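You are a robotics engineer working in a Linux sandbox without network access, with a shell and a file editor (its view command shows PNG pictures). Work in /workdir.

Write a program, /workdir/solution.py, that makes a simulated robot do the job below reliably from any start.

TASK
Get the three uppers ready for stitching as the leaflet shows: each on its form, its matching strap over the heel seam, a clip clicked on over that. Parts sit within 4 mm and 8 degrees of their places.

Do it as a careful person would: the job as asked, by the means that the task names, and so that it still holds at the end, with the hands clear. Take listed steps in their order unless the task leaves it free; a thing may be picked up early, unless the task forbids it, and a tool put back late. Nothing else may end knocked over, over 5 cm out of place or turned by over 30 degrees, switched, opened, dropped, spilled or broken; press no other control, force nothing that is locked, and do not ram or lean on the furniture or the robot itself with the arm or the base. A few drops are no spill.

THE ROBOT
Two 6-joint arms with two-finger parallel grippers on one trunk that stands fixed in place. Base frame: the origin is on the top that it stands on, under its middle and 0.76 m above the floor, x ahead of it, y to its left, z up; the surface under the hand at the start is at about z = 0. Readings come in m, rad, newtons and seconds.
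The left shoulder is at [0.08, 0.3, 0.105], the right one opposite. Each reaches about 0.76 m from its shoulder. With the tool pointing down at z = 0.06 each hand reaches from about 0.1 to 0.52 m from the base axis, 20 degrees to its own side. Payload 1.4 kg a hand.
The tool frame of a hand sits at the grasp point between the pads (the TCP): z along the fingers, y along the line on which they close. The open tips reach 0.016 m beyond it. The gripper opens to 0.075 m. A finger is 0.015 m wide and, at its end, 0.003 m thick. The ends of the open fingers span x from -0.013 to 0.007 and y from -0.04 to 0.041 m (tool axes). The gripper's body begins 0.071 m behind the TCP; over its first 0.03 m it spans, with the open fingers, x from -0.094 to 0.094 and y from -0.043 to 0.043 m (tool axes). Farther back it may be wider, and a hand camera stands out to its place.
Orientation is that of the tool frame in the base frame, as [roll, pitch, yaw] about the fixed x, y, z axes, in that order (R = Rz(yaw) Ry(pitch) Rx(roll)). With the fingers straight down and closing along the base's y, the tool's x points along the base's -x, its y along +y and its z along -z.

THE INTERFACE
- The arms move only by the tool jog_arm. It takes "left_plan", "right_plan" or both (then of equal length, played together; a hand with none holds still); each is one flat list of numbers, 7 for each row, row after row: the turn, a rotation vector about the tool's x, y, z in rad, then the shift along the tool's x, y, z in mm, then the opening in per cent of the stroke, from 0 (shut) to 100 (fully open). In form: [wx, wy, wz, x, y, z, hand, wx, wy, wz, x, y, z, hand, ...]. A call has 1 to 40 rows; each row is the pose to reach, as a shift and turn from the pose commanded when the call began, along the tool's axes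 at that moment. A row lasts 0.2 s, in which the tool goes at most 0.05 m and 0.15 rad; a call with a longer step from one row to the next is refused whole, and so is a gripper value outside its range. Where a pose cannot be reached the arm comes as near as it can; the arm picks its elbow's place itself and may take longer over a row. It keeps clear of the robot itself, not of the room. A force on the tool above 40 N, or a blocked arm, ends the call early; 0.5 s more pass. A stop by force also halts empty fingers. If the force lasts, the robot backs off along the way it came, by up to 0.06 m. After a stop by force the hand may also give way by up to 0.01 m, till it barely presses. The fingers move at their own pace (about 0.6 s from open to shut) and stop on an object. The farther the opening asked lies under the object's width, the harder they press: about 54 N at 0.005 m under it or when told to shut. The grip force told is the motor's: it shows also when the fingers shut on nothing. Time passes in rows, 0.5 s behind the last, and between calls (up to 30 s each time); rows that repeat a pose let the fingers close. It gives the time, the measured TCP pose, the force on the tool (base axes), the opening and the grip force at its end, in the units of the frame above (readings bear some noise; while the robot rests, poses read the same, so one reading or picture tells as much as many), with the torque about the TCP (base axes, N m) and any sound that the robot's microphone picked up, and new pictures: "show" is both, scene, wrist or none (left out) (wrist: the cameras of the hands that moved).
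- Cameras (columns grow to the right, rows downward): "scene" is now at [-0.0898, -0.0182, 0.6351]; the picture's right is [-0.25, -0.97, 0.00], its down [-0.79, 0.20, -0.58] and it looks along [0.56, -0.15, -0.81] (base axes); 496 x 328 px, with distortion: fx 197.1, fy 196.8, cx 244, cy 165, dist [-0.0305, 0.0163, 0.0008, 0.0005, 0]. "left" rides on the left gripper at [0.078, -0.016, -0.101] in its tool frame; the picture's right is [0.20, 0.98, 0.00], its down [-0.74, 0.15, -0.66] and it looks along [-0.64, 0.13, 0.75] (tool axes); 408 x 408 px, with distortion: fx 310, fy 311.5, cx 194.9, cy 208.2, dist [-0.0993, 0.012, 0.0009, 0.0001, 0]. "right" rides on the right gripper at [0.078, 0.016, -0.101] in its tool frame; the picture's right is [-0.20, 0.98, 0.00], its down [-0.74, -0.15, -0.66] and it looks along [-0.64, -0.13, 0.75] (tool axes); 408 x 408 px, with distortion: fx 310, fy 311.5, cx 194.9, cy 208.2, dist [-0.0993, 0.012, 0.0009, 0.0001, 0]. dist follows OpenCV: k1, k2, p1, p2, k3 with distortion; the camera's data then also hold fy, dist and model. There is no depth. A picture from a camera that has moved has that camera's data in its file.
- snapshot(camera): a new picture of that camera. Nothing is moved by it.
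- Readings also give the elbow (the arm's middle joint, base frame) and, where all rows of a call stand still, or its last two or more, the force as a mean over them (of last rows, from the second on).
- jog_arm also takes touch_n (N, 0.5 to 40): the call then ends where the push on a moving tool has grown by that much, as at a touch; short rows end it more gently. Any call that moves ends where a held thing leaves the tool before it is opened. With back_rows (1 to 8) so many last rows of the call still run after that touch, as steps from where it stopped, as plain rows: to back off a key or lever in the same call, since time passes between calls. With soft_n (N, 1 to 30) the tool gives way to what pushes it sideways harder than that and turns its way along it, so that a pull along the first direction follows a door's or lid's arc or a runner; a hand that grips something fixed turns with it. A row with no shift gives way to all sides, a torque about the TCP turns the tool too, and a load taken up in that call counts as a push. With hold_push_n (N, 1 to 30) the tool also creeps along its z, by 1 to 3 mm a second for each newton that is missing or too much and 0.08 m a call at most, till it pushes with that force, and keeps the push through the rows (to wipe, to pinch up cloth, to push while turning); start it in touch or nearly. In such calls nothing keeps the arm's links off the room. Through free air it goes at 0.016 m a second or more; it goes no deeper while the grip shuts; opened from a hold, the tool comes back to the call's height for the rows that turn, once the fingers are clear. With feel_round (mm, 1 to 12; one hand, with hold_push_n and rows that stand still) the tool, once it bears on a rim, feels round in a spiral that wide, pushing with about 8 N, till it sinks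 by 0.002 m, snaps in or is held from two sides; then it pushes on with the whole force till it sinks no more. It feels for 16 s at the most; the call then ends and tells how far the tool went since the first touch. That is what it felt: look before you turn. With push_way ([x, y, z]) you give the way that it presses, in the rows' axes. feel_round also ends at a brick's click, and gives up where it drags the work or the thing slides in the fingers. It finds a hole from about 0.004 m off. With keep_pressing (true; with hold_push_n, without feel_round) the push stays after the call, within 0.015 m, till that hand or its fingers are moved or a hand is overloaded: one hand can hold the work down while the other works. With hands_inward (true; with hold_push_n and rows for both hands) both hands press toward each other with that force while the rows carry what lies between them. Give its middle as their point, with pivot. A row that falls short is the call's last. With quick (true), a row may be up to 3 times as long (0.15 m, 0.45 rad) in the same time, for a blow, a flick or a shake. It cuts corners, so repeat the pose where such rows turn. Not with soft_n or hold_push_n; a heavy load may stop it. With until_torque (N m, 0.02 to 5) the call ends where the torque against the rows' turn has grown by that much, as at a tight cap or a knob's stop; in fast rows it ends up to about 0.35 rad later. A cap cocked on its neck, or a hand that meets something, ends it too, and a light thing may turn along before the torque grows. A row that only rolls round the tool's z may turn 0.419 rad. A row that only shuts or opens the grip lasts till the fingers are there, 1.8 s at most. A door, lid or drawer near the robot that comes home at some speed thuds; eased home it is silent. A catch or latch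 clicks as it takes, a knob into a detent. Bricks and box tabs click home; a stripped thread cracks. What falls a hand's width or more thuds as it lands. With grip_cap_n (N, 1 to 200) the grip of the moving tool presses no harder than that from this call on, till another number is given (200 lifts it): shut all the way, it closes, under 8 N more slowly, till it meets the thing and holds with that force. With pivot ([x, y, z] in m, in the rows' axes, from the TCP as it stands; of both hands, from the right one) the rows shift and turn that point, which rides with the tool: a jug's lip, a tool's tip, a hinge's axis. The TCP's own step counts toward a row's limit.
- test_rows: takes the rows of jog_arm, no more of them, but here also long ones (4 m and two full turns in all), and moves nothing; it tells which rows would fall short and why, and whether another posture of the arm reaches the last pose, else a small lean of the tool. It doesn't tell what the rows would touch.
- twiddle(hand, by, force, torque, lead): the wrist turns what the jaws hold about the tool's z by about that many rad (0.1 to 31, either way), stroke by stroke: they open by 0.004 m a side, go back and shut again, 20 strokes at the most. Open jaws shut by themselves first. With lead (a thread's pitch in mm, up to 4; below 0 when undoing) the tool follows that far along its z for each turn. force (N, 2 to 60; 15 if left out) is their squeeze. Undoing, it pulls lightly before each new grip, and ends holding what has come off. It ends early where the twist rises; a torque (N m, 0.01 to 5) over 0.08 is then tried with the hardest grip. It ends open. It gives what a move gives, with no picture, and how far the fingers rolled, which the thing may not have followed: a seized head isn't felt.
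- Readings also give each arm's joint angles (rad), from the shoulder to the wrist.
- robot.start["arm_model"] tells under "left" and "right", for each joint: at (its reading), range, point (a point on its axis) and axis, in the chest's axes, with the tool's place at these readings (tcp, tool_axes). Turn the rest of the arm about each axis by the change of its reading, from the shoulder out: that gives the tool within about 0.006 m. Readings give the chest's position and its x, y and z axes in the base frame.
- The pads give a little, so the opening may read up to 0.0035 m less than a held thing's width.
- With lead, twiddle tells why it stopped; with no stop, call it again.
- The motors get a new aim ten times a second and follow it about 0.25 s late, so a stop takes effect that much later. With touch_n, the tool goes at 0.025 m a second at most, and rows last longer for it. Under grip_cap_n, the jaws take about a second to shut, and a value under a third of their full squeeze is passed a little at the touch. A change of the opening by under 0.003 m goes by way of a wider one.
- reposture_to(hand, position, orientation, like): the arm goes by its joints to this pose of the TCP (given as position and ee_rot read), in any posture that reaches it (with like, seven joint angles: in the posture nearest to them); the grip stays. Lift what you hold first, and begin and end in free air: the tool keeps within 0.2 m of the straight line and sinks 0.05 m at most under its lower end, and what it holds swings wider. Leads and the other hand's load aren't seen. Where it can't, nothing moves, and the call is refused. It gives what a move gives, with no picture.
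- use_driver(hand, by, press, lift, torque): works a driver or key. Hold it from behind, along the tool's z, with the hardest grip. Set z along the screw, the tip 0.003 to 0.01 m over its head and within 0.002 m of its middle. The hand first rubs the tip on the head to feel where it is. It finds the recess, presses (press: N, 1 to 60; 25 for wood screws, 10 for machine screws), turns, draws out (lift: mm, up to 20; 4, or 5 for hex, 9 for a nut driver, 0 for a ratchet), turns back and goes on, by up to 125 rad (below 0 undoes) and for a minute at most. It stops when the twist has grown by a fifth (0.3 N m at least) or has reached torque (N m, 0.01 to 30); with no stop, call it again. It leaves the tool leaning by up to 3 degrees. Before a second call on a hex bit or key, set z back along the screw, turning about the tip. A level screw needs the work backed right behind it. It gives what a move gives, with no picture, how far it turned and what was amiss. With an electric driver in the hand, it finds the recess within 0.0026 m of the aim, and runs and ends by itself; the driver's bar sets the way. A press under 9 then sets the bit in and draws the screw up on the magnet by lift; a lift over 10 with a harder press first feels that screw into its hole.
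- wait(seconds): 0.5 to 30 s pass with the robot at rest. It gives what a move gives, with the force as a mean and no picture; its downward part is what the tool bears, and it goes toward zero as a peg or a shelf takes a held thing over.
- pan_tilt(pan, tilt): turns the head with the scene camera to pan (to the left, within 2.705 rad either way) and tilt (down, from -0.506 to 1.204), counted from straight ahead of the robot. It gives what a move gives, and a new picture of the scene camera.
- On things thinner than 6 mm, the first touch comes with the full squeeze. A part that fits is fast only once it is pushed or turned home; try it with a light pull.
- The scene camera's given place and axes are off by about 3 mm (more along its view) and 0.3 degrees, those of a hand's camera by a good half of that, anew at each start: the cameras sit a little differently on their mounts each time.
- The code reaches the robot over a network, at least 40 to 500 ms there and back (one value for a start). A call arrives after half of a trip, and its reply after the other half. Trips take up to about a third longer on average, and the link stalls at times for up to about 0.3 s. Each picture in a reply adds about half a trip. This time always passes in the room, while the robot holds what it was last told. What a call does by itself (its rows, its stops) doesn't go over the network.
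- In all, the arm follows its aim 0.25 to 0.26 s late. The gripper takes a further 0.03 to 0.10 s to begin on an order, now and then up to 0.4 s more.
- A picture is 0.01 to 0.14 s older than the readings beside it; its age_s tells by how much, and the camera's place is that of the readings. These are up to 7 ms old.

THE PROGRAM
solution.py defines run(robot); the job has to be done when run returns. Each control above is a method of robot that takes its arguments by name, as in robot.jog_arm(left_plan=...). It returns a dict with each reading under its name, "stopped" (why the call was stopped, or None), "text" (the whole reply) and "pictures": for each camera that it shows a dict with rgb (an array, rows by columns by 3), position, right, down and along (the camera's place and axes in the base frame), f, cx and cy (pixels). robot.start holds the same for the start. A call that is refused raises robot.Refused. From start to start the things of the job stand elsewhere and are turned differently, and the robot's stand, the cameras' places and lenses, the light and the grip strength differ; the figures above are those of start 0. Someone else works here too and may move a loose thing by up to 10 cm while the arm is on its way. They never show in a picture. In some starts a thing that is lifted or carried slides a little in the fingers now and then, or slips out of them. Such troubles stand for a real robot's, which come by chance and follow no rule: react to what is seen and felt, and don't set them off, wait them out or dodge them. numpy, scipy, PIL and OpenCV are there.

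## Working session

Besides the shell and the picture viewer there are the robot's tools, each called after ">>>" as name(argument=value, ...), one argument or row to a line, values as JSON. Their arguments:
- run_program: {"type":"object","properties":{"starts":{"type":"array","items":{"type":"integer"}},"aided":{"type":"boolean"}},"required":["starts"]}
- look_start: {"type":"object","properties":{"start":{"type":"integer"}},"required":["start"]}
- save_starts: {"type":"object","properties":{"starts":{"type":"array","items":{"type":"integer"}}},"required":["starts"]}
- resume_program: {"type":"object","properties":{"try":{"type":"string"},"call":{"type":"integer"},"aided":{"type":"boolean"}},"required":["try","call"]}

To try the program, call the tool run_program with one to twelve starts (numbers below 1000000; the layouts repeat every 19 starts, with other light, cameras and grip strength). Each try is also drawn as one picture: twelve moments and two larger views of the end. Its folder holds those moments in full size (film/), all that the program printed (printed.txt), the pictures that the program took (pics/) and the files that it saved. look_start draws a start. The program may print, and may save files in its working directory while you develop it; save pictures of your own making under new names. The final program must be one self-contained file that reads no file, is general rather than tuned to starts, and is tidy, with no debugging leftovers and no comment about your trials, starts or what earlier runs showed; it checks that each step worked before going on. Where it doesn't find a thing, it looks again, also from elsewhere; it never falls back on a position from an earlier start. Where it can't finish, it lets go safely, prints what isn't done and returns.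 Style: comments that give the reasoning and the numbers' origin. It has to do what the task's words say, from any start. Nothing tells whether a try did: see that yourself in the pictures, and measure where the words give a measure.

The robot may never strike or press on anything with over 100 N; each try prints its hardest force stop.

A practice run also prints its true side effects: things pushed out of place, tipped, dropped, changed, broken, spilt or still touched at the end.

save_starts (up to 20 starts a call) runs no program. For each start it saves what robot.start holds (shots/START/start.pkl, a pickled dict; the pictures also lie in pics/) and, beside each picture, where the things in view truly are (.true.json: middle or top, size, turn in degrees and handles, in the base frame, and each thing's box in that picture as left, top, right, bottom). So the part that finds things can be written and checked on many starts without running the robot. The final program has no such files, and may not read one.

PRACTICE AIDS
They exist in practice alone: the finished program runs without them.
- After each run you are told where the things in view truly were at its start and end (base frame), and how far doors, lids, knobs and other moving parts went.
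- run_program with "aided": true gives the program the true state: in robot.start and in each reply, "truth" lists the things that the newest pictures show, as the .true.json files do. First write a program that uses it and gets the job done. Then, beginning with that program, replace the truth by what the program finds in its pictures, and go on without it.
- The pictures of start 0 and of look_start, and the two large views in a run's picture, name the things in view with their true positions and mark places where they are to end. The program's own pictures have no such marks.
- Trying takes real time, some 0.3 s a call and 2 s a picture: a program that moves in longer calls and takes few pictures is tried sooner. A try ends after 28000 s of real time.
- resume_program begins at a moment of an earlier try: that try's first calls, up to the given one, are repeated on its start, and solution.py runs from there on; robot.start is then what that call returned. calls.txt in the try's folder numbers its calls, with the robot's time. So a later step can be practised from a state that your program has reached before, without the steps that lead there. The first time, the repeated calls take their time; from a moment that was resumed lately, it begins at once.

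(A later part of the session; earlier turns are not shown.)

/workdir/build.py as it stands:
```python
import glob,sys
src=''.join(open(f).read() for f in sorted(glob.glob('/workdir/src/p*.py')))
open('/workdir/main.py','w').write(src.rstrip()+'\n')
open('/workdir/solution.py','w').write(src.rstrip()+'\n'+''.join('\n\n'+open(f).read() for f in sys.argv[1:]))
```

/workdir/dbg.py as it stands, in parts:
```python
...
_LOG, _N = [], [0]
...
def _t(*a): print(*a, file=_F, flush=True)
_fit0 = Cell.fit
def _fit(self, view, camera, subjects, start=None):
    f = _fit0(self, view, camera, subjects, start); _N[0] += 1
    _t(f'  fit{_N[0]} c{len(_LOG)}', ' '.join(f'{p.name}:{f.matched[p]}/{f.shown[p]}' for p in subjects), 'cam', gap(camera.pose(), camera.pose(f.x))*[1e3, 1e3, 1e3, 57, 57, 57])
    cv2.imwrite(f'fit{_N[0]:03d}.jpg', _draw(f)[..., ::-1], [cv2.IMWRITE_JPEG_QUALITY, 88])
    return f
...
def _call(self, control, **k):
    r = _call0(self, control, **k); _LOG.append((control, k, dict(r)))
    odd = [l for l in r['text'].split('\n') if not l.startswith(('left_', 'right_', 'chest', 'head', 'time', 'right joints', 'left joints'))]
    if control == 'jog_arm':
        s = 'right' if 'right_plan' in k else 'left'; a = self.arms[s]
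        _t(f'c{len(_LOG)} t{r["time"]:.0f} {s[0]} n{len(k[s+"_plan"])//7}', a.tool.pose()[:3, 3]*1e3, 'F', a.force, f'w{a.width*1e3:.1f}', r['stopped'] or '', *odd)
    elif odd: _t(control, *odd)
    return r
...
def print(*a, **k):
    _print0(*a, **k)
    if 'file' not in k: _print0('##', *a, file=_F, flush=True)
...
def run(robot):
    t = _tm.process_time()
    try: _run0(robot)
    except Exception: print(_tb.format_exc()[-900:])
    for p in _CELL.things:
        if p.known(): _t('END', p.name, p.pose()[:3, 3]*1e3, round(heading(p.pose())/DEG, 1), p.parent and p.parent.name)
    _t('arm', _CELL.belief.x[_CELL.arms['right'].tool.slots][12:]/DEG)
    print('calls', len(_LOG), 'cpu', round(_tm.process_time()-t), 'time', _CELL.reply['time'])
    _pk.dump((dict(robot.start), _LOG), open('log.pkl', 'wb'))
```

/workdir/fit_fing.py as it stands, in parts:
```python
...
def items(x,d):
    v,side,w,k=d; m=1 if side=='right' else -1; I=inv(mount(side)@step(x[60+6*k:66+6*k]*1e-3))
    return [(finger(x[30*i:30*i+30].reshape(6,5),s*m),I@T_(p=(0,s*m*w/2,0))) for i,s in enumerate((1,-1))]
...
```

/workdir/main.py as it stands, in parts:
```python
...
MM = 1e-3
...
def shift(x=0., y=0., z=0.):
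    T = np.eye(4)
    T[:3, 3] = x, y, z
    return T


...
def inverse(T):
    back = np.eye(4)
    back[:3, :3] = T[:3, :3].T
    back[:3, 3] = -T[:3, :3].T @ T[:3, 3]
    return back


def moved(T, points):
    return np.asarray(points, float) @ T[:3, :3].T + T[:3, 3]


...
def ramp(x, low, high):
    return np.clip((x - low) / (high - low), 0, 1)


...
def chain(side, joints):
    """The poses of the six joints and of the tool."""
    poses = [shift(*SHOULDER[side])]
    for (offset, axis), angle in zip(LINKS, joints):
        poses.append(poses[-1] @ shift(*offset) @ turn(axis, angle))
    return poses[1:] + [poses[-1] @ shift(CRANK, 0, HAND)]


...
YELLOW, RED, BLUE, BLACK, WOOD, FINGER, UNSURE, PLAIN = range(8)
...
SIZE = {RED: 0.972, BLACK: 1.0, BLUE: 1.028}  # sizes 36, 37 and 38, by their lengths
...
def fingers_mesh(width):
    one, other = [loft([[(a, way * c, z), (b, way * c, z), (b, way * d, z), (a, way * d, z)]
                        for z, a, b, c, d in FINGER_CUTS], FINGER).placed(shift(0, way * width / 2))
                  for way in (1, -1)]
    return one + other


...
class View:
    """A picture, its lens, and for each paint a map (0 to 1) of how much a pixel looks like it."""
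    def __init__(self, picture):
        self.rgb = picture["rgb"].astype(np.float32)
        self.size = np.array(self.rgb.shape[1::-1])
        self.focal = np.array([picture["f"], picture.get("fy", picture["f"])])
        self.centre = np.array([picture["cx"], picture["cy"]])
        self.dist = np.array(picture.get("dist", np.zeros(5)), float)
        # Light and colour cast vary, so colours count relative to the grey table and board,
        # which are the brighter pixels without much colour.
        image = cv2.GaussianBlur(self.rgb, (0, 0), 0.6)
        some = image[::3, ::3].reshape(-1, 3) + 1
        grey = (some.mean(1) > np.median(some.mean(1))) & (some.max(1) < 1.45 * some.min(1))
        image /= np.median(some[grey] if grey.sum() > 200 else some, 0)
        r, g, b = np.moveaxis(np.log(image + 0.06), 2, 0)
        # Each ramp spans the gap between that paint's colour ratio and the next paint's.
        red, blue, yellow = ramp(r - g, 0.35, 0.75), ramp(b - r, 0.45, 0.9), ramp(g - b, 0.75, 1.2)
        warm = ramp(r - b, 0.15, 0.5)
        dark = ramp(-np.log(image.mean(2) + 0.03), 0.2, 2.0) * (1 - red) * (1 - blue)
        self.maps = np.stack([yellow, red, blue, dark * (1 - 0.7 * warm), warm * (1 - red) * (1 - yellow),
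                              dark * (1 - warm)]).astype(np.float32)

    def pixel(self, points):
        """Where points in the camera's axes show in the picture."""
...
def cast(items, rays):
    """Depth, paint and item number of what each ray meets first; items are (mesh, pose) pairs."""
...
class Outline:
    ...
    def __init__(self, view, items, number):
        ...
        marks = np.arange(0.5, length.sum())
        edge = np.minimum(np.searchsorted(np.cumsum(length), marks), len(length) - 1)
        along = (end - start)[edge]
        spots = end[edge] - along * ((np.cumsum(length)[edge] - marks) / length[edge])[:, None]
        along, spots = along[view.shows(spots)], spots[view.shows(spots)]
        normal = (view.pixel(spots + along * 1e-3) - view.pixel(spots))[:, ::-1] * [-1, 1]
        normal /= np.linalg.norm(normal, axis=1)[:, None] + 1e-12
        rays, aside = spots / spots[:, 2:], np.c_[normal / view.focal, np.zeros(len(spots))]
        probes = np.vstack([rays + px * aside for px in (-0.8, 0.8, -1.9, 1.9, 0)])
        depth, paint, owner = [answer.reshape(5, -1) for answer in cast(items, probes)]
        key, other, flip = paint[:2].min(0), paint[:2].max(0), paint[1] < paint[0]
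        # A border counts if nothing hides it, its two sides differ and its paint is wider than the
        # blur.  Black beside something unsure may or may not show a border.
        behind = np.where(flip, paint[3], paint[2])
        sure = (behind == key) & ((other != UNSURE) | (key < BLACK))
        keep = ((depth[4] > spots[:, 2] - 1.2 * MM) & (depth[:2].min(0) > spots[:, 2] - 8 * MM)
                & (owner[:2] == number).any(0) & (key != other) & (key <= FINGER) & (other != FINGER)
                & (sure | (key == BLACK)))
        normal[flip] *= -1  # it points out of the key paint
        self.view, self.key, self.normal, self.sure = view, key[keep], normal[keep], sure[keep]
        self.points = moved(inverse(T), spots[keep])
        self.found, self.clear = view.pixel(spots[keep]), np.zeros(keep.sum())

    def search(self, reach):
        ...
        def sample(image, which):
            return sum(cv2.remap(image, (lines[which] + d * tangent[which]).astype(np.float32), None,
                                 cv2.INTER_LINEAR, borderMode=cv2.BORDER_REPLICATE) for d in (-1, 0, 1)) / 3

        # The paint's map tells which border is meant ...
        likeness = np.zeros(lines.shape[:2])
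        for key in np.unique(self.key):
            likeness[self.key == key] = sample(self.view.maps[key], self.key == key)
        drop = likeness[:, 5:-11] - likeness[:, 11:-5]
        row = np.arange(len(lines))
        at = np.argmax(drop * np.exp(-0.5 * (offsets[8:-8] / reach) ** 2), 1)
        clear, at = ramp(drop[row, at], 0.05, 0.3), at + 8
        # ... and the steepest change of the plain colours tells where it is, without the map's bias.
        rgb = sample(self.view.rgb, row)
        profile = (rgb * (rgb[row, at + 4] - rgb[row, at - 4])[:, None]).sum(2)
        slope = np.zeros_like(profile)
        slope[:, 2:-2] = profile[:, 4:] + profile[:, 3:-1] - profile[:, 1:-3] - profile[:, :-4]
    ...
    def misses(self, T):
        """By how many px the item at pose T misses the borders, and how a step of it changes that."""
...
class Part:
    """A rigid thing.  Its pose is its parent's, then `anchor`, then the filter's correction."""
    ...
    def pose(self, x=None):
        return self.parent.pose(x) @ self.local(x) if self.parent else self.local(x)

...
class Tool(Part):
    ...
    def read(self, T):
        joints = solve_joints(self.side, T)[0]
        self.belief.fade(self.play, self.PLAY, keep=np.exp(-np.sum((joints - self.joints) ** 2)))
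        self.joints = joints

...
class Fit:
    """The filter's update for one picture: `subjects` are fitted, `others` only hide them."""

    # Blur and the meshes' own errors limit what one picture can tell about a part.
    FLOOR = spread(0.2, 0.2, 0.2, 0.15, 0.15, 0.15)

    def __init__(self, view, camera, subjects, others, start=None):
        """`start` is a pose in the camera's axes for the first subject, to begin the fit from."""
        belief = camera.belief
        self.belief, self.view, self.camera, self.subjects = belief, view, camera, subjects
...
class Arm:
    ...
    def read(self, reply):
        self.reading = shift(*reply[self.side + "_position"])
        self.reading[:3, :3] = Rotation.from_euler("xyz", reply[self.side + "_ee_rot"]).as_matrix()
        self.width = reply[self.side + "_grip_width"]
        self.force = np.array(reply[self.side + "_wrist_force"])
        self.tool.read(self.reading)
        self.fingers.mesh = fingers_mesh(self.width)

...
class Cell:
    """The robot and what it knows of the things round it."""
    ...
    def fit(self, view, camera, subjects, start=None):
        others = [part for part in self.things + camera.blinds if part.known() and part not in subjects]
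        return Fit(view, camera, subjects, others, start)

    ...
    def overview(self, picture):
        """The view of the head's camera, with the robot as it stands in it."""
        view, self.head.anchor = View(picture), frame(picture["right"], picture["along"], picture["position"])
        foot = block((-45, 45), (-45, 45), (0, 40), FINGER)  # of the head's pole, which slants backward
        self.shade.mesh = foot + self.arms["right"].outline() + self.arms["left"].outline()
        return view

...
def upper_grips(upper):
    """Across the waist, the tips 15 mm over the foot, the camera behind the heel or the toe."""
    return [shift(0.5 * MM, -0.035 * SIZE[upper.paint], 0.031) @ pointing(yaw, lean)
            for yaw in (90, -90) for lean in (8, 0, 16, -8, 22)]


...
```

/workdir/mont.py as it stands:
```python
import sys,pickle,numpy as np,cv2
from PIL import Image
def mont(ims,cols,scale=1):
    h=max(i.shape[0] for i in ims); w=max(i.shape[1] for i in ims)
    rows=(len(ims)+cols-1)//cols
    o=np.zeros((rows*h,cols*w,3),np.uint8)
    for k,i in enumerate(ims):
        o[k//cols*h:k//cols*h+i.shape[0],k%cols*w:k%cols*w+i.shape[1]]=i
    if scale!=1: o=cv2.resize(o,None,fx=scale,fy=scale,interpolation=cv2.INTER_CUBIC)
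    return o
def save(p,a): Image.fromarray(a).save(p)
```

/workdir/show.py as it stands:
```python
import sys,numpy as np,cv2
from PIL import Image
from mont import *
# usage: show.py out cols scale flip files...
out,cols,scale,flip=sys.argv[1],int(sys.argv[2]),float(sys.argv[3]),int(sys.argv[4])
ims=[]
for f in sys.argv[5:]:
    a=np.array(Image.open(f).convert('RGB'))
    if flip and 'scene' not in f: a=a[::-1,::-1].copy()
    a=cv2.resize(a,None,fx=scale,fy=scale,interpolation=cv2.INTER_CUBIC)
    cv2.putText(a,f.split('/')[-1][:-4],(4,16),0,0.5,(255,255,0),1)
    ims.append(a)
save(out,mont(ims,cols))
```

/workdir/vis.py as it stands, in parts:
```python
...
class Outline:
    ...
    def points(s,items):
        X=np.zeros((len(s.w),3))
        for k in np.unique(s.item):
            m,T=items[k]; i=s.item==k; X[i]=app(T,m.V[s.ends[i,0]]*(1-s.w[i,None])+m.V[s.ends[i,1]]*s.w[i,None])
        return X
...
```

```bash
cd /workdir && tail -n +33 runs/009_start3/trace.txt
```

```text
  fit30 c5 red upper:24/26 cam [0. 0. 0. 0. 0. 0.]
  fit31 c5 red upper:5/20 cam [0. 0. 0. 0. 0. 0.]
  fit32 c5 red upper:26/27 cam [0. 0. 0. 0. 0. 0.]
c6 t53 r n13 [ 247.2 -228.   129.5] F [1.  0.8 0.6] w74.8 
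snapshot taken
  fit33 c7 board:356/376 cam [-2.6  1.5  1.   1.   2.3 -2.4]
  fit34 c7 board:358/378 cam [-2.6  1.5  1.   1.   2.3 -2.4]
  fit35 c7 board:359/376 cam [-2.7  1.6  1.1  1.1  2.3 -2.4]
  fit36 c7 board:359/378 cam [-2.6  1.6  1.1  1.   2.3 -2.4]
  fit37 c7 board:357/378 cam [-2.6  1.5  1.   1.   2.3 -2.4]
c8 t58 r n10 [ 257.3 -288.9  130.4] F [ 0.3 -0.1  0.7] w74.8 
snapshot taken
  fit38 c9 board:362/416 cam [-3.3 -0.1  4.  -0.4  2.9 -1.3]
  fit39 c9 board:362/414 cam [-3.3 -0.2  4.  -0.4  2.9 -1.3]
  fit40 c9 board:359/414 cam [-3.3 -0.2  4.  -0.4  2.9 -1.3]
  fit41 c9 board:362/417 cam [-3.3 -0.2  4.  -0.4  2.9 -1.3]
  fit42 c9 board:363/416 cam [-3.3 -0.2  4.  -0.4  2.9 -1.3]
c10 t62 r n11 [ 237.  -289.8  130.6] F [ 0.3 -0.2  0.5] w74.8 
snapshot taken
  fit43 c11 board:376/404 cam [-6.   1.2  4.9 -0.9  2.4 -1.4]
  fit44 c11 board:376/404 cam [-5.9  1.2  4.9 -0.9  2.4 -1.4]
  fit45 c11 board:376/404 cam [-5.9  1.2  4.9 -0.9  2.4 -1.4]
  fit46 c11 board:377/404 cam [-5.9  1.2  4.9 -0.9  2.4 -1.4]
  fit47 c11 board:376/404 cam [-5.9  1.2  4.9 -0.9  2.4 -1.4]
c12 t70 r n22 [ 241.7 -109.4  128.7] F [0.4 0.2 0. ] w74.8 
snapshot taken
  fit48 c13 board:332/345 cam [-5.6  1.8  1.9  0.8  1.4 -2.9]
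  fit49 c13 board:332/345 cam [-5.6  1.8  1.9  0.8  1.4 -2.9]
  fit50 c13 board:332/345 cam [-5.6  1.9  1.9  0.8  1.4 -2.9]
  fit51 c13 board:332/346 cam [-5.6  1.9  1.9  0.8  1.4 -2.9]
  fit52 c13 board:333/346 cam [-5.6  1.9  1.9  0.8  1.4 -2.9]
c14 t76 r n12 [ 243.3 -174.   131. ] F [0.3 1.2 0.3] w74.8 
snapshot taken
  fit53 c15 board:366/407 fingers:101/128 cam [-2.4  1.2  0.8  0.4 -0.  -0.3]
c16 t81 r n11 [ 193.4 -250.8  130.2] F [-0.1  0.8  0.4] w74.8 
snapshot taken
  fit54 c17 board:319/335 fingers:121/121 cam [-0.3 -0.2 -0.9  0.1  0.1  0.1]
c18 t86 r n14 [276.9  12.9  96.9] F [-0.1 -0.3  0. ] w74.8 
snapshot taken
  fit55 c19 black upper:244/244 board:70/79 fingers:158/159 cam [ 0.9 -1.6  2.  -0.2 -0.5 -0.2]
c20 t89 r n3 [275.7  19.8  68.2] F [ 0.  -0.4  1. ] w74.8 
c21 t90 r n1 [273.9  16.4  62.1] F [1.4 1.4 0.6] w74.8 
c22 t90 r n1 [272.7  16.6  63.2] F [ 1.  -0.7 -1.6] w74.8 
c23 t92 r n1 [273.3  16.3  64.9] F [ 1.3 -0.2  0.1] w74.8 
c24 t94 r n4 [274.6  18.   36.1] F [ 0.  -0.7 -0.7] w74.8 
snapshot taken
  fit56 c25 black upper:338/350 board:20/20 fingers:150/154 cam [ 0.7 -0.2  0.3  0.1 -0.  -0.1]
c26 t96 r n1 [274.3  18.3  33.9] F [0.1 0.6 0.3] w74.8 
c27 t97 r n1 [273.4  16.6  30.5] F [-0.4 -0.1 -0.7] w74.8 
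c28 t99 r n3 [273.3  16.3  30.3] F [ 0.3  0.2 -0.3] w53.1 
c29 t100 r n5 [272.4  15.2  55.5] F [0.3 0.9 0.3] w53.1 
snapshot taken
  fit57 c30 black upper:299/320 board:53/53 cam [ 0.3 -0.1 -0.1 -0.  -0.  -0. ]
## hold black upper [-31.2   0.   34.6] [-0.5  0.   0.1  0.1  0.5 -0.3] []
c31 t106 r n14 [ 257.6 -230.3   79.4] F [0.2 0.9 0.1] w53.1 
snapshot taken
  fit58 c32 black upper:309/324 board:171/185 cam [-0.9 -0.4 -0.2  0.1  0.4  0.2]
## hold black upper [-31.2   0.5  34.5] [-0.1 -0.  -0.  -0.   0.1  0. ] []
c33 t109 r n3 [ 256.5 -231.8   60.3] F [ 1.  -0.5  0.3] w53.1 
snapshot taken
  fit59 c34 black upper:310/324 board:134/139 cam [ 0.4  0.4  0.1  0.1 -0.1  0. ]
## hold black upper [-31.2   0.6  34.6] [-0.  -0.  -0.  -0.  -0.1  0. ] []
c35 t112 r n1 [ 255.7 -232.2   58.2] F [-0.2 -0.4 -0.3] w53.1 
c36 t112 r n1 [ 256.4 -232.    57.6] F [-0.2  0.4 -1.5] w53.1 
c37 t113 r n1 [ 258.  -231.6   54.3] F [ 0.2 -0.7  0. ] w53.1 
c38 t114 r n1 [ 256.2 -232.    50.2] F [ 0.3  0.9 -0.2] w53.1 
c39 t115 r n1 [ 257.3 -231.7   47.1] F [2.  0.2 1.1] w53.1 
c40 t116 r n1 [ 258.  -231.9   42.6] F [ 0.3 -0.2  2. ] w53.1 
c41 t117 r n1 [ 258.  -231.8   42.6] F [ 1.1 -0.1  2.4] w53.1 
c42 t118 r n1 [ 258.1 -232.2   42.4] F [-0.4 -0.6  4.1] w53.1 
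c43 t119 r n1 [ 257.9 -231.7   42.3] F [-0.1 -0.6  5.6] w53.1 
c44 t120 r n1 [ 257.9 -231.8   42.3] F [ 0.8 -0.6  7.5] w53.1 
c45 t122 r n3 [ 257.8 -232.1   40.5] F [0.1 0.7 0.9] w74.9 
c46 t124 r n8 [ 255.  -233.3   82.6] F [ 0.6  0.6 -0.4] w74.9 
snapshot taken
  fit60 c47 black upper:329/331 board:171/184 fingers:112/113 cam [ 0.2  0.3  0.   0.  -0.  -0. ]
## seated black upper [ 0.4  1.5 -0.1 -0.2  0.4 -0.1] []
c48 t132 r n24 [196.6 159.8 101.8] F [1.1 1.8 0.4] w74.9 
snapshot taken
  fit61 c49 blue upper:265/265 board:17/17 fingers:169/170 cam [-0.  -0.9  1.3 -0.1 -0.2 -0.2]
c50 t134 r n4 [192.9 159.4  67.6] F [1.1 1.3 1.2] w74.9 
c51 t136 r n4 [192.7 158.8  26.3] F [0.4 2.  1.2] w74.9 
snapshot taken
  fit62 c52 blue upper:326/433 board:0/0 fingers:150/150 cam [ 0.2 -0.2  0.3  0.  -0.1 -0.1]
c53 t139 r n1 [193.4 159.8  28.5] F [0.4 1.3 0.2] w74.9 
c54 t140 r n1 [192.6 159.4  28.9] F [ 0.4 -0.7 -0.5] w74.9 
c55 t140 r n1 [191.3 160.6  32.8] F [-0.4  0.  -0.4] w74.9 
c56 t141 r n1 [191.8 159.3  33.1] F [-0.2 -3.2 -1. ] w74.9 
c57 t142 r n1 [192.  160.1  34.2] F [ 0.6  2.5 -0.4] w74.9 
c58 t144 r n3 [192.5 160.   34.1] F [ 0.  -0.8  0.1] w54.2 
c59 t146 r n5 [192.3 160.1  62. ] F [ 0.  -1.2 -0.8] w54.2 
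snapshot taken
  fit63 c60 blue upper:316/363 board:11/11 cam [-0.  0.  0.  0.  0.  0.]
## hold blue upper [-25.4   0.   42.6] [-0.4  0.9 -0.3  0.1 -0.1 -0.2] []
c61 t153 r n25 [ 258.1 -347.2   83.8] F [ 0.4 -0.2 -0.1] w53.8 
snapshot taken
  fit64 c62 blue upper:343/409 board:0/0 cam [-0. -0.  0. -0. -0. -0.]
## hold blue upper [-26.2   0.4  43.1] [-0.6 -0.1 -1.9 -2.1  0.2  1.3] []
c63 t155 r n3 [ 257.2 -346.4   63.9] F [ 1.3  1.3 -0.8] w53.8 
snapshot taken
  fit65 c64 blue upper:362/401 board:0/0 cam [-0. -0.  0. -0. -0. -0.]
## hold blue upper [-25.6   1.   44.9] [-0.1  0.1  0.  -0.   0.   0. ] []
c65 t158 r n1 [ 257.3 -346.7   62.8] F [ 0.4 -1.1 -0.9] w53.8 
c66 t158 r n1 [ 257.1 -346.2   58.9] F [ 0.1 -1.   0.3] w53.8 
c67 t159 r n1 [ 257.3 -346.7   56. ] F [-0.3  1.  -0.7] w53.8 
c68 t160 r n1 [ 257.5 -346.5   51.2] F [-0.4  1.  -0.5] w53.8 
c69 t161 r n1 [ 257.6 -347.2   47.5] F [-0.9  0.8  0.8] w53.8 
c70 t162 r n1 [ 257.6 -347.1   47.4] F [0.5 0.4 2.9] w53.8 
c71 t163 r n1 [ 257.6 -346.5   47.5] F [-1.7 -1.1  4.1] w53.8 
c72 t164 r n1 [ 257.6 -347.1   47.4] F [ 0.  -0.1  8.3] w53.8 
c73 t165 r n3 [ 259.2 -347.4   44.7] F [-0.7 -0.1  1.2] w75.1 
c74 t168 r n8 [ 256.4 -347.    87.5] F [-0.4  0.8 -0.2] w75.1 
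snapshot taken
  fit66 c75 blue upper:287/321 board:0/0 fingers:162/166 cam [-0.  -0.1 -0.   0.  -0.  -0. ]
## seated blue upper [ 0.3  0.7  1.2  0.1  0.6 -0.3] []
c76 t174 r n22 [ 314.  -560.5  103.8] F [-0.4  0.2  0.8] w75.1 
snapshot taken
  fit67 c77 red upper:259/278 board:0/0 fingers:178/179 cam [ 2.4 -0.5 -0.6 -0.2 -0.1 -0.4]
c78 t177 r n4 [ 307.1 -563.9   65.2] F [0. 0. 0.] w75.1 
c79 t179 r n4 [ 307.6 -563.2   31. ] F [-0.2  0.4  1.2] w75.1 
snapshot taken
  fit68 c80 red upper:343/384 board:0/0 fingers:161/179 cam [-0.  -0.2  0.4 -0.  -0.  -0. ]
c81 t181 r n1 [ 307.4 -561.2   27.6] F [-0.9  0.7 -0.6] w75.1 
c82 t182 r n1 [ 306.3 -561.    28.5] F [-0.8 -0.6  0.7] w75.1 
c83 t183 r n1 [ 306.5 -562.2   29.2] F [-0.5  0.  -0.8] w75.1 
c84 t184 r n1 [ 307.7 -561.3   30.2] F [-1.2  1.3 -1. ] w75.1 
c85 t186 r n3 [ 308.3 -562.4   31.8] F [ 0.  -0.3 -0.3] w51.7 
c86 t187 r n5 [ 307.6 -562.1   59.7] F [-0.6  0.2 -0.7] w51.7 
snapshot taken
  fit69 c87 red upper:282/318 board:0/0 cam [ 0.  0.  0. -0. -0. -0.]
## hold red upper [-28.9   0.   36. ] [-0.7  0.   0.8 -0.1  0.5 -0.1] []
c88 t194 r n22 [ 262.  -114.    84.3] F [-0.3  0.6  0.5] w48.1 
snapshot taken
  fit70 c89 red upper:230/365 board:0/0 cam [-0. -0. -0.  0.  0.  0.]
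## hold red upper [-29.    0.7  35.2] [  1.5  -0.6 -25.9 -10.   -2.    0.3] []
c90 t196 r n3 [ 244.3 -118.8   74.4] F [0.5 0.2 0.3] w48.1 
c91 t197 r n1 [ 245.  -117.8   78.3] F [ 0.6  0.2 -0.3] w48.1 
c92 t198 r n1 [ 246.3 -117.8   79.1] F [-0.1 -0.7 -0.3] w48.1 
c93 t199 r n1 [ 246.3 -117.7   79.2] F [ 0.   0.  -1.2] w48.1 
c94 t200 r n1 [ 246.8 -116.5   80.1] F [-0.1 -1.9 -1.5] w48.1 
snapshot taken
  fit71 c95 red upper:319/373 board:0/0 cam [-0.  0. -0.  0.  0.  0.]
## hold red upper [-24.8  -0.6  60.7] [ 0.4  0.4  0.   0.6 -0.2  0. ] []
c96 t202 r n1 [ 249.1 -115.7   80.6] F [-0.1 -0.7 -1.7] w48.1 
c97 t203 r n1 [ 248.6 -115.3   80. ] F [ 0.4 -1.   0.3] w48.1 
c98 t204 r n1 [ 247.8 -116.1   77.9] F [-0.6 -1.  -1.8] w48.1 
c99 t205 r n1 [ 248.6 -115.2   76.5] F [-0.1  0.3  0.3] w48.1 
c100 t206 r n1 [ 247.4 -115.5   71.9] F [-0.3  0.1  0.5] w48.1 
c101 t207 r n1 [ 247.5 -116.8   67.8] F [-0.2  1.1 -0.7] w48.1 
c102 t208 r n1 [ 248.1 -116.3   64.2] F [ 0.2 -0.1  0.4] w48.1 
c103 t209 r n1 [ 249.  -116.    63.1] F [-0.6  0.8  3.7] w48.1 
c104 t210 r n1 [ 248.6 -115.5   63. ] F [0.8 0.1 3.8] w48.1 
c105 t210 r n1 [ 248.4 -115.4   62.9] F [ 0.  -0.2  5.2] w48.1 
c106 t211 r n1 [ 248.4 -115.7   63. ] F [0.3 0.1 4.3] w48.1 
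c107 t212 r n1 [ 249.  -116.2   62.9] F [-1.3 -0.3  7.6] w48.1 
c108 t214 r n3 [ 246.6 -117.4   54.2] F [-0.7  0.3 -0.5] w74.8 
c109 t216 r n8 [ 246.3 -117.9  102. ] F [ 0.   0.5 -0.1] w74.8 
snapshot taken
  fit72 c110 red upper:282/300 board:0/0 fingers:123/129 cam [ 0. -0.  0. -0.  0.  0.]
## seated red upper [-0.3  1.5  0.9  0.2 -1.   0.1] []
c111 t222 r n18 [ 181.8 -476.7  130.7] F [ 1.4 -0.1 -0.1] w74.8 
snapshot taken
  fit73 c112 board:0/0 fingers:172/178 cam [-0. -0. -0.  0. -0.  0.]
  fit74 c112 holder:191/198 cam [ 0.2 -0.  -0.7 -0.4 -0.1 -0.1]
  fit75 c112 holder:190/198 cam [-0.5  0.3 -0.3 -0.4 -0.3 -0. ]
  fit76 c112 holder:173/181 cam [ 0.8 -0.3 -0.6 -0.4 -0.1 -0.2]
  fit77 c112 holder:187/198 cam [ 1.3 -0.6 -1.2 -0.3  0.1 -0.3]
  fit78 c112 holder:176/182 cam [ 0.1  0.1 -0.2 -0.4 -0.2 -0.1]
  fit79 c112 red strap:24/48 cam [ 0.  0. -0. -0. -0. -0.]
  fit80 c112 black strap:53/58 cam [-0.   0.1 -0.   0.  -0.   0. ]
  fit81 c112 blue strap:25/42 cam [ 0.  0. -0. -0. -0. -0.]
## File "solution.py", line 1267, in run
    try: _run0(robot)
         ~~~~~^^^^^^^
  File "solution.py", line 1221, in run
    job.fit_strap(cell.straps[paint])
    ~~~~~~~~~~~~~^^^^^^^^^^^^^^^^^^^^
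  File "solution.py", line 1175, in fit_strap
    grip = self.best_grip(arm, strap, STRAP_GRIPS, [strap.pose(), hooks[own]], 0.028)
                                                    ~~~~~~~~~~^^
  File "solution.py", line 504, in pose
    return self.parent.pose(x) @ self.local(x) if self.parent else self.local(x)
                                 ~~~~~~~~~~^^^
  File "solution.py", line 501, in local
    return self.anchor @ step((self.belief.x if x is None else x)[self.slots])
           ~~~~~~~~~~~~^~~~~~~~~~~~~~~~~~~~~~~~~~~~~~~~~~~~~~~~~~~~~~~~~~~~~~~
ValueError: matmul: Input operand 0 does not have enough dimensions (has 0, gufunc core with signature (n?,k),(k,m?)->(n?,m?) requires 1)

END board [ 293.1 -229.1   -0.1] -90.0 None
END holder [ 172.1 -526.4   -0.1] -92.7 None
END red upper [ 291.3 -115.6   12.1] -89.8 board
END black upper [ 294.6 -231.6   12. ] -90.1 board
END blue upper [ 297.  -346.7   11.9] -90.2 board
END black strap [ 199.3 -480.7   63.6] -93.2 holder
END clip [ 149.  -478.3   39.7] -92.7 holder
END clip [ 146.8 -525.3   39.6] -92.7 holder
END clip [ 144.5 -572.2   39.6] -92.7 holder
arm [-1.1  1.   0.2  1.1 -1.6 -3.8 -0.2  0.1 -0.1]
## calls 112 cpu 69 time 221.8
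```

```bash
cd /workdir && R=runs/009_start3; python3 show.py v/a.png 3 0.66 0 $R/fit069.jpg $R/fit070.jpg $R/fit072.jpg $R/fit074.jpg $R/fit079.jpg $R/fit081.jpg
```

```text
(no output)
```

View /workdir/v/a.png

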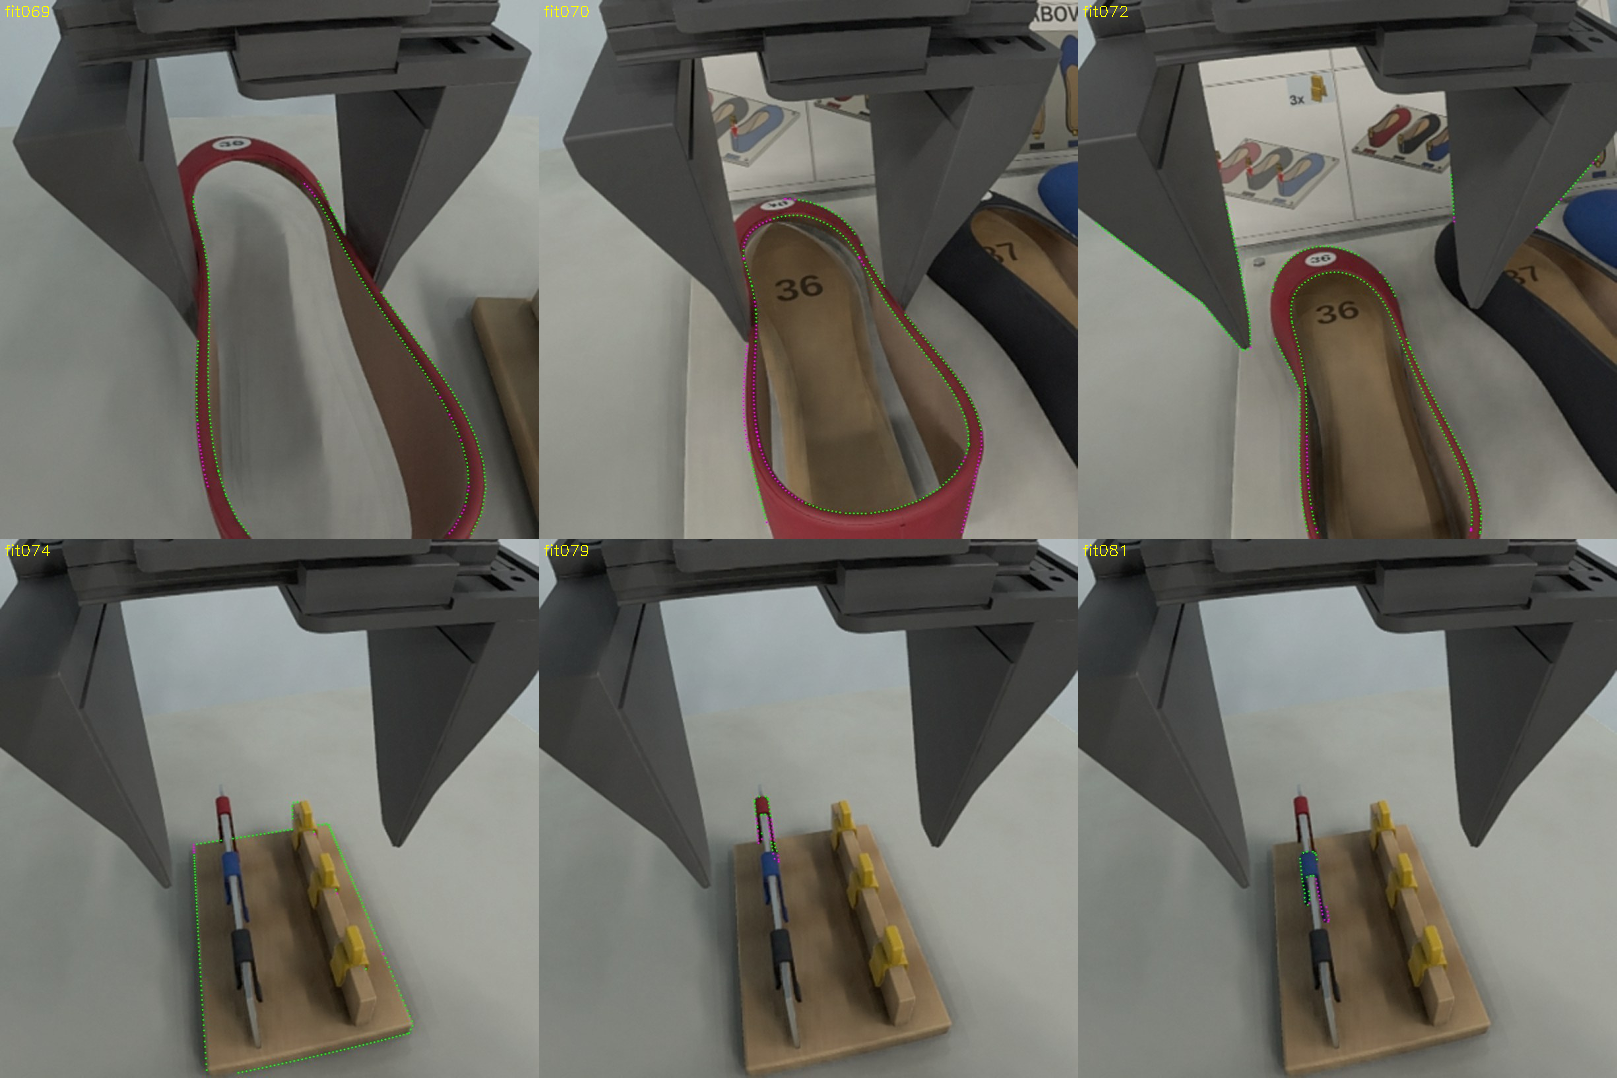

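```bash
cd /workdir && cat dev.py; cat > replay.py <<'E'
"""Replay a run's log offline through the current code (stops when the log ends)."""
import sys,pickle,os,importlib,numpy as np
class End(Exception): pass
class Fake:
    class Refused(Exception): pass
    def __init__(s,run,upto=None):
        s.start,s.log=pickle.load(open(f'/workdir/runs/{run}/log.pkl','rb')); s.k=0; s.upto=upto or len(s.log)
    def __getattr__(s,name):
        def f(**k):
            if s.k>=s.upto: raise End()
            c,kw,r=s.log[s.k]
            if c!=name: raise End(f'mismatch at {s.k}: {c} vs {name}')
            s.k+=1; return r
        return f
E
python3 - <<'E'
import cv2,numpy as np,pickle
from PIL import Image
s,l=pickle.load(open('runs/009_start3/log.pkl','rb'))
p=l[-1][2]['pictures']['right']; print({k:v for k,v in p.items() if k!='rgb'})
a=p['rgb'][::-1,::-1]
a=a[180:408,140:320]
a=cv2.resize((255*(a/255)**0.6).astype(np.uint8),None,fx=5,fy=5,interpolation=cv2.INTER_CUBIC)
b=np.array(Image.open('runs/009_start3/fit081.jpg'))[360:816,280:640]
b=cv2.resize(b,None,fx=2.5,fy=2.5,interpolation=cv2.INTER_CUBIC)
Image.fromarray(np.hstack([a,b])).save('v/a.png')
E
```

```text
import numpy as np,cv2,pickle,json
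from kin import *
from mont import *
np.set_printoptions(precision=4,suppress=True,linewidth=170)
def camT(p): 
    R=np.c_[p['right'],p['down'],p['along']]; u,_,v=np.linalg.svd(R); return T_(u@v,p['position'])
def proj(p,Xc):
    x=Xc[...,0]/Xc[...,2]; y=Xc[...,1]/Xc[...,2]; k1,k2,p1,p2,_=p['dist']; r=x*x+y*y; f=1+k1*r+k2*r*r
    return np.stack([p['f']*(x*f+2*p1*x*y+p2*(r+2*x*x))+p['cx'],p['fy']*(y*f+p1*(r+2*y*y)+2*p2*x*y)+p['cy']],-1)
def app(T,X): return np.asarray(X)@T[:3,:3].T+T[:3,3]
def boxe(c,s):
    P=np.array([[x,y,z] for x in(-.5,.5) for y in(-.5,.5) for z in(-.5,.5)])*s+c
    return [(P[i],P[j]) for i in range(8) for j in range(i) if bin(i^j).count('1')==1]
def up(a,k): return cv2.resize(a,None,fx=k,fy=k,interpolation=cv2.INTER_CUBIC)
def line(im,uv,k,col=(0,255,0)):
    cv2.polylines(im,[np.round(((uv+.5)*k-.5)*16).astype(np.int32)],False,col,1,cv2.LINE_AA,4)
def dots(im,uv,k,col=(0,255,0),r=1):
    for u in uv: cv2.circle(im,tuple(np.round(((u+.5)*k-.5)*16).astype(int)),int(r*16),col,-1,cv2.LINE_AA,4)
{'position': array([ 0.2075, -0.3853,  0.2138]), 'right': array([ 0.9562, -0.2906,  0.0353]), 'down': array([-0.1984, -0.5551,  0.8078]), 'along': array([-0.2152, -0.7794, -0.5884]), 'f': 310.0, 'cx': 194.9, 'cy': 208.2, 'fy': 311.5, 'dist': array([-0.0993,  0.012 ,  0.0009,  0.0001,  0.    ]), 'model': 'radial', 'age_s': 0.085}
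```

View /workdir/v/a.png

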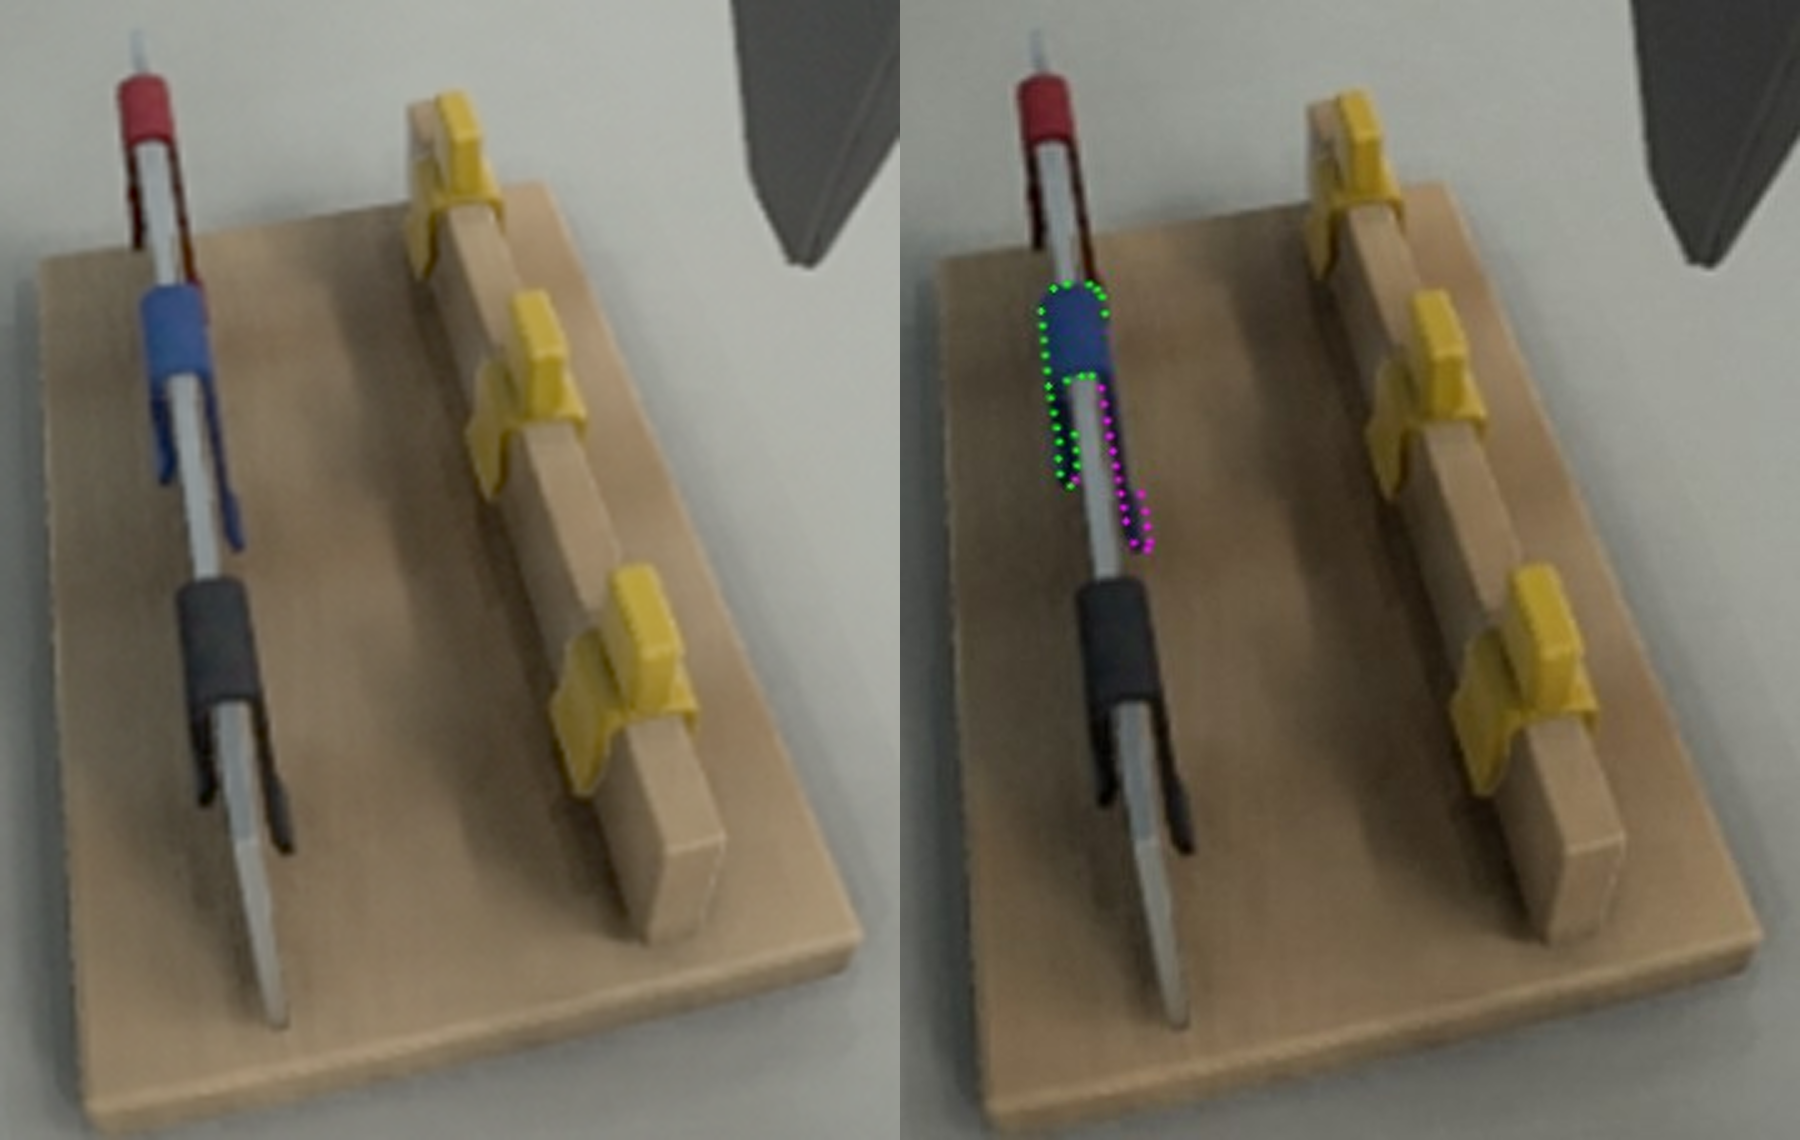

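```bash
cd /workdir && python3 - <<'E'
s=open('src/p3_vision.py').read()
s=s.replace('''        dark = ramp(-np.log(image.mean(2) + 0.03), 0.2, 2.0) * (1 - red) * (1 - blue)
''','''        self.darkness = ramp(-np.log(image.mean(2) + 0.03), 0.2, 2.0)
        dark = self.darkness * (1 - red) * (1 - blue)
''')
old=s[s.index("        probes = np.vstack([rays + px"):s.index("        self.points = moved(inverse(T), spots[keep])")]
new='''        probes = np.vstack([rays + px * aside for px in (0, -0.8, 0.8, -1.9, 1.9, -4, 4)])
        depth, paint, owner = [answer.reshape(7, -1) for answer in cast(items, probes)]
        key, other, flip = paint[1:3].min(0), paint[1:3].max(0), paint[2] < paint[1]
        # A border counts if nothing hides it, its two sides differ and its paint is wider than the
        # blur.  Under 4 px the paint's hue may be lost, and black beside something unsure may or
        # may not show a border: missing those proves nothing.
        wide, wider = [np.where(flip, paint[k + 1], paint[k]) == key for k in (3, 5)]
        sure = wide & wider & ((other != UNSURE) | (key < BLACK))
        keep = ((depth[0] > spots[:, 2] - 1.2 * MM) & (depth[1:3].min(0) > spots[:, 2] - 8 * MM)
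                & (owner[1:3] == number).any(0) & (key != other) & (key <= FINGER) & (other != FINGER)
                & (wide | (key == BLACK)))
        normal[flip] *= -1  # it points out of the key paint
        self.view, self.key, self.normal, self.sure = view, key[keep], normal[keep], sure[keep]
        self.dim = (((key == RED) | (key == BLUE)) & ~wider & (other != BLACK))[keep]
'''
s=s.replace(old,new)
s=s.replace('''        drop = likeness[:, 5:-11]''','''        if self.dim.any():
            likeness[self.dim] = np.maximum(likeness[self.dim], 0.8 * sample(self.view.darkness, self.dim))
        drop = likeness[:, 5:-11]''')
open('src/p3_vision.py','w').write(s)

s=open('dbg.py').read()
s=s.replace('''def _fit(self, view, camera, subjects, start=None):
    f = _fit0''','''_PARTS, _STATES = [], {}
_pinit0 = Part.__init__
def _pinit(self, *a, **k): _pinit0(self, *a, **k); _PARTS.append(self)
Part.__init__ = _pinit
def _ix(p): return None if p is None else _PARTS.index(p)
def _fit(self, view, camera, subjects, start=None):
    _STATES[_N[0]+1] = dict(x=self.belief.x.copy(), P=self.belief.P.astype(np.float32), parts=[(_ix(p.parent), p.anchor) for p in _PARTS], call=len(_LOG),
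        arms={s: (a.tool.joints, a.width, _ix(a.held)) for s, a in self.arms.items()}, camera=_ix(camera), subjects=[_ix(p) for p in subjects], start=start)
    f = _fit0''')
s=s.replace("_pk.dump((dict(robot.start), _LOG), open('log.pkl', 'wb'))","_pk.dump((dict(robot.start), _LOG), open('log.pkl', 'wb')); _pk.dump(_STATES, open('states.pkl', 'wb'))")
s=s.replace("    elif odd: _t(control, *odd)","    elif odd and control != 'snapshot': _t(control, *odd)")
s=s.replace("_tb.format_exc()[-900:]","'\\n'.join(l for l in _tb.format_exc().split('\\n') if '^^' not in l and '~~' not in l)[-500:]")
open('dbg.py','w').write(s)

s=open('src/p7_job.py').read()
s=s.replace('''    """Across the waist, the tips 15 mm over the foot, the camera behind the heel or the toe."""
    return [shift(0.5 * MM, -0.035 * SIZE[upper.paint], 0.031)''','''    """Across the waist, the tips 7 mm over the foot, the camera behind the heel or the toe."""
    return [shift(0.5 * MM, -0.035 * SIZE[upper.paint], 0.023)''')
open('src/p7_job.py','w').write(s)
E
cat > off.py <<'E'
"""Restore the state before a fit of a run: cell, view, camera, subjects = restore(run, n)."""
import pickle,numpy as np,cv2,types
import main as M
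from main import *
from PIL import Image
from mont import mont,save
np.set_printoptions(precision=1, suppress=True, linewidth=200)
U=np.array([1e3,1e3,1e3,57.3,57.3,57.3])
PARTS=[]
_p=Part.__init__
def _pi(s,*a,**k): _p(s,*a,**k); PARTS.append(s)
Part.__init__=_pi
_c={}
def load(run):
    if run not in _c: _c[run]=(pickle.load(open(f'/workdir/runs/{run}/log.pkl','rb')),pickle.load(open(f'/workdir/runs/{run}/states.pkl','rb')))
    return _c[run]
def restore(run,n):
    (start,log),states=load(run); st=states[n]; PARTS.clear()
    cell=Cell(types.SimpleNamespace(start=start))
    cell.belief.x=st['x'].copy(); cell.belief.P=st['P'].astype(float)
    for p,(par,anc) in zip(PARTS,st['parts']): p.parent=None if par is None else PARTS[par]; p.anchor=anc
    for s,(j,w,h) in st['arms'].items():
        a=cell.arms[s]; a.tool.joints=j; a.width=w; a.held=None if h is None else PARTS[h]; a.fingers.mesh=fingers_mesh(w); a.reading=chain(s,j)[-1]
    cam=PARTS[st['camera']]; name=cam.name.split()[0].replace('head','scene')
    pic=next(r['pictures'][name] for _,_,r in log[:st['call']][::-1] if name in (r.get('pictures') or {}))
    view=cell.overview(pic) if name=='scene' else View(pic)
    return cell,view,cam,[PARTS[k] for k in st['subjects']]
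def draw(fit,k=2,gamma=0.75,r=13):
    v = fit.view; im = cv2.resize((255*(v.rgb/255)**gamma).astype(np.uint8), None, fx=k, fy=k, interpolation=cv2.INTER_CUBIC)
    for part, o in zip(fit.subjects, fit.outlines):
        T = inverse(fit.camera.pose(fit.x)) @ part.pose(fit.x); uv = v.pixel(moved(T, o.points)); e = abs(o.misses(T)[0])
        for u, m, c, s in zip(uv, e, o.clear, o.sure):
            cv2.circle(im, tuple(np.round(((u+.5)*k-.5)*16).astype(int)), r, (0, 255, 0) if c > 0.3 and m < 1 else (255, 0, 255) if s else (0,255,255), -1, cv2.LINE_AA, 4)
    return im[::-1, ::-1].copy() if 'head' not in fit.camera.name else im
def crop(fit,part,k=5,half=70,**kw):
    im=draw(fit,k,**kw); T=inverse(fit.camera.pose(fit.x))@part.pose(fit.x)
    c=fit.view.size-1-fit.view.pixel(moved(T,part.mesh.points.mean(0))); c=np.clip(c,half,fit.view.size-half).astype(int)
    return im[(c[1]-half)*k:(c[1]+half)*k,(c[0]-half)*k:(c[0]+half)*k]
E
python3 build.py dbg.py
```

```text
(no output)
```

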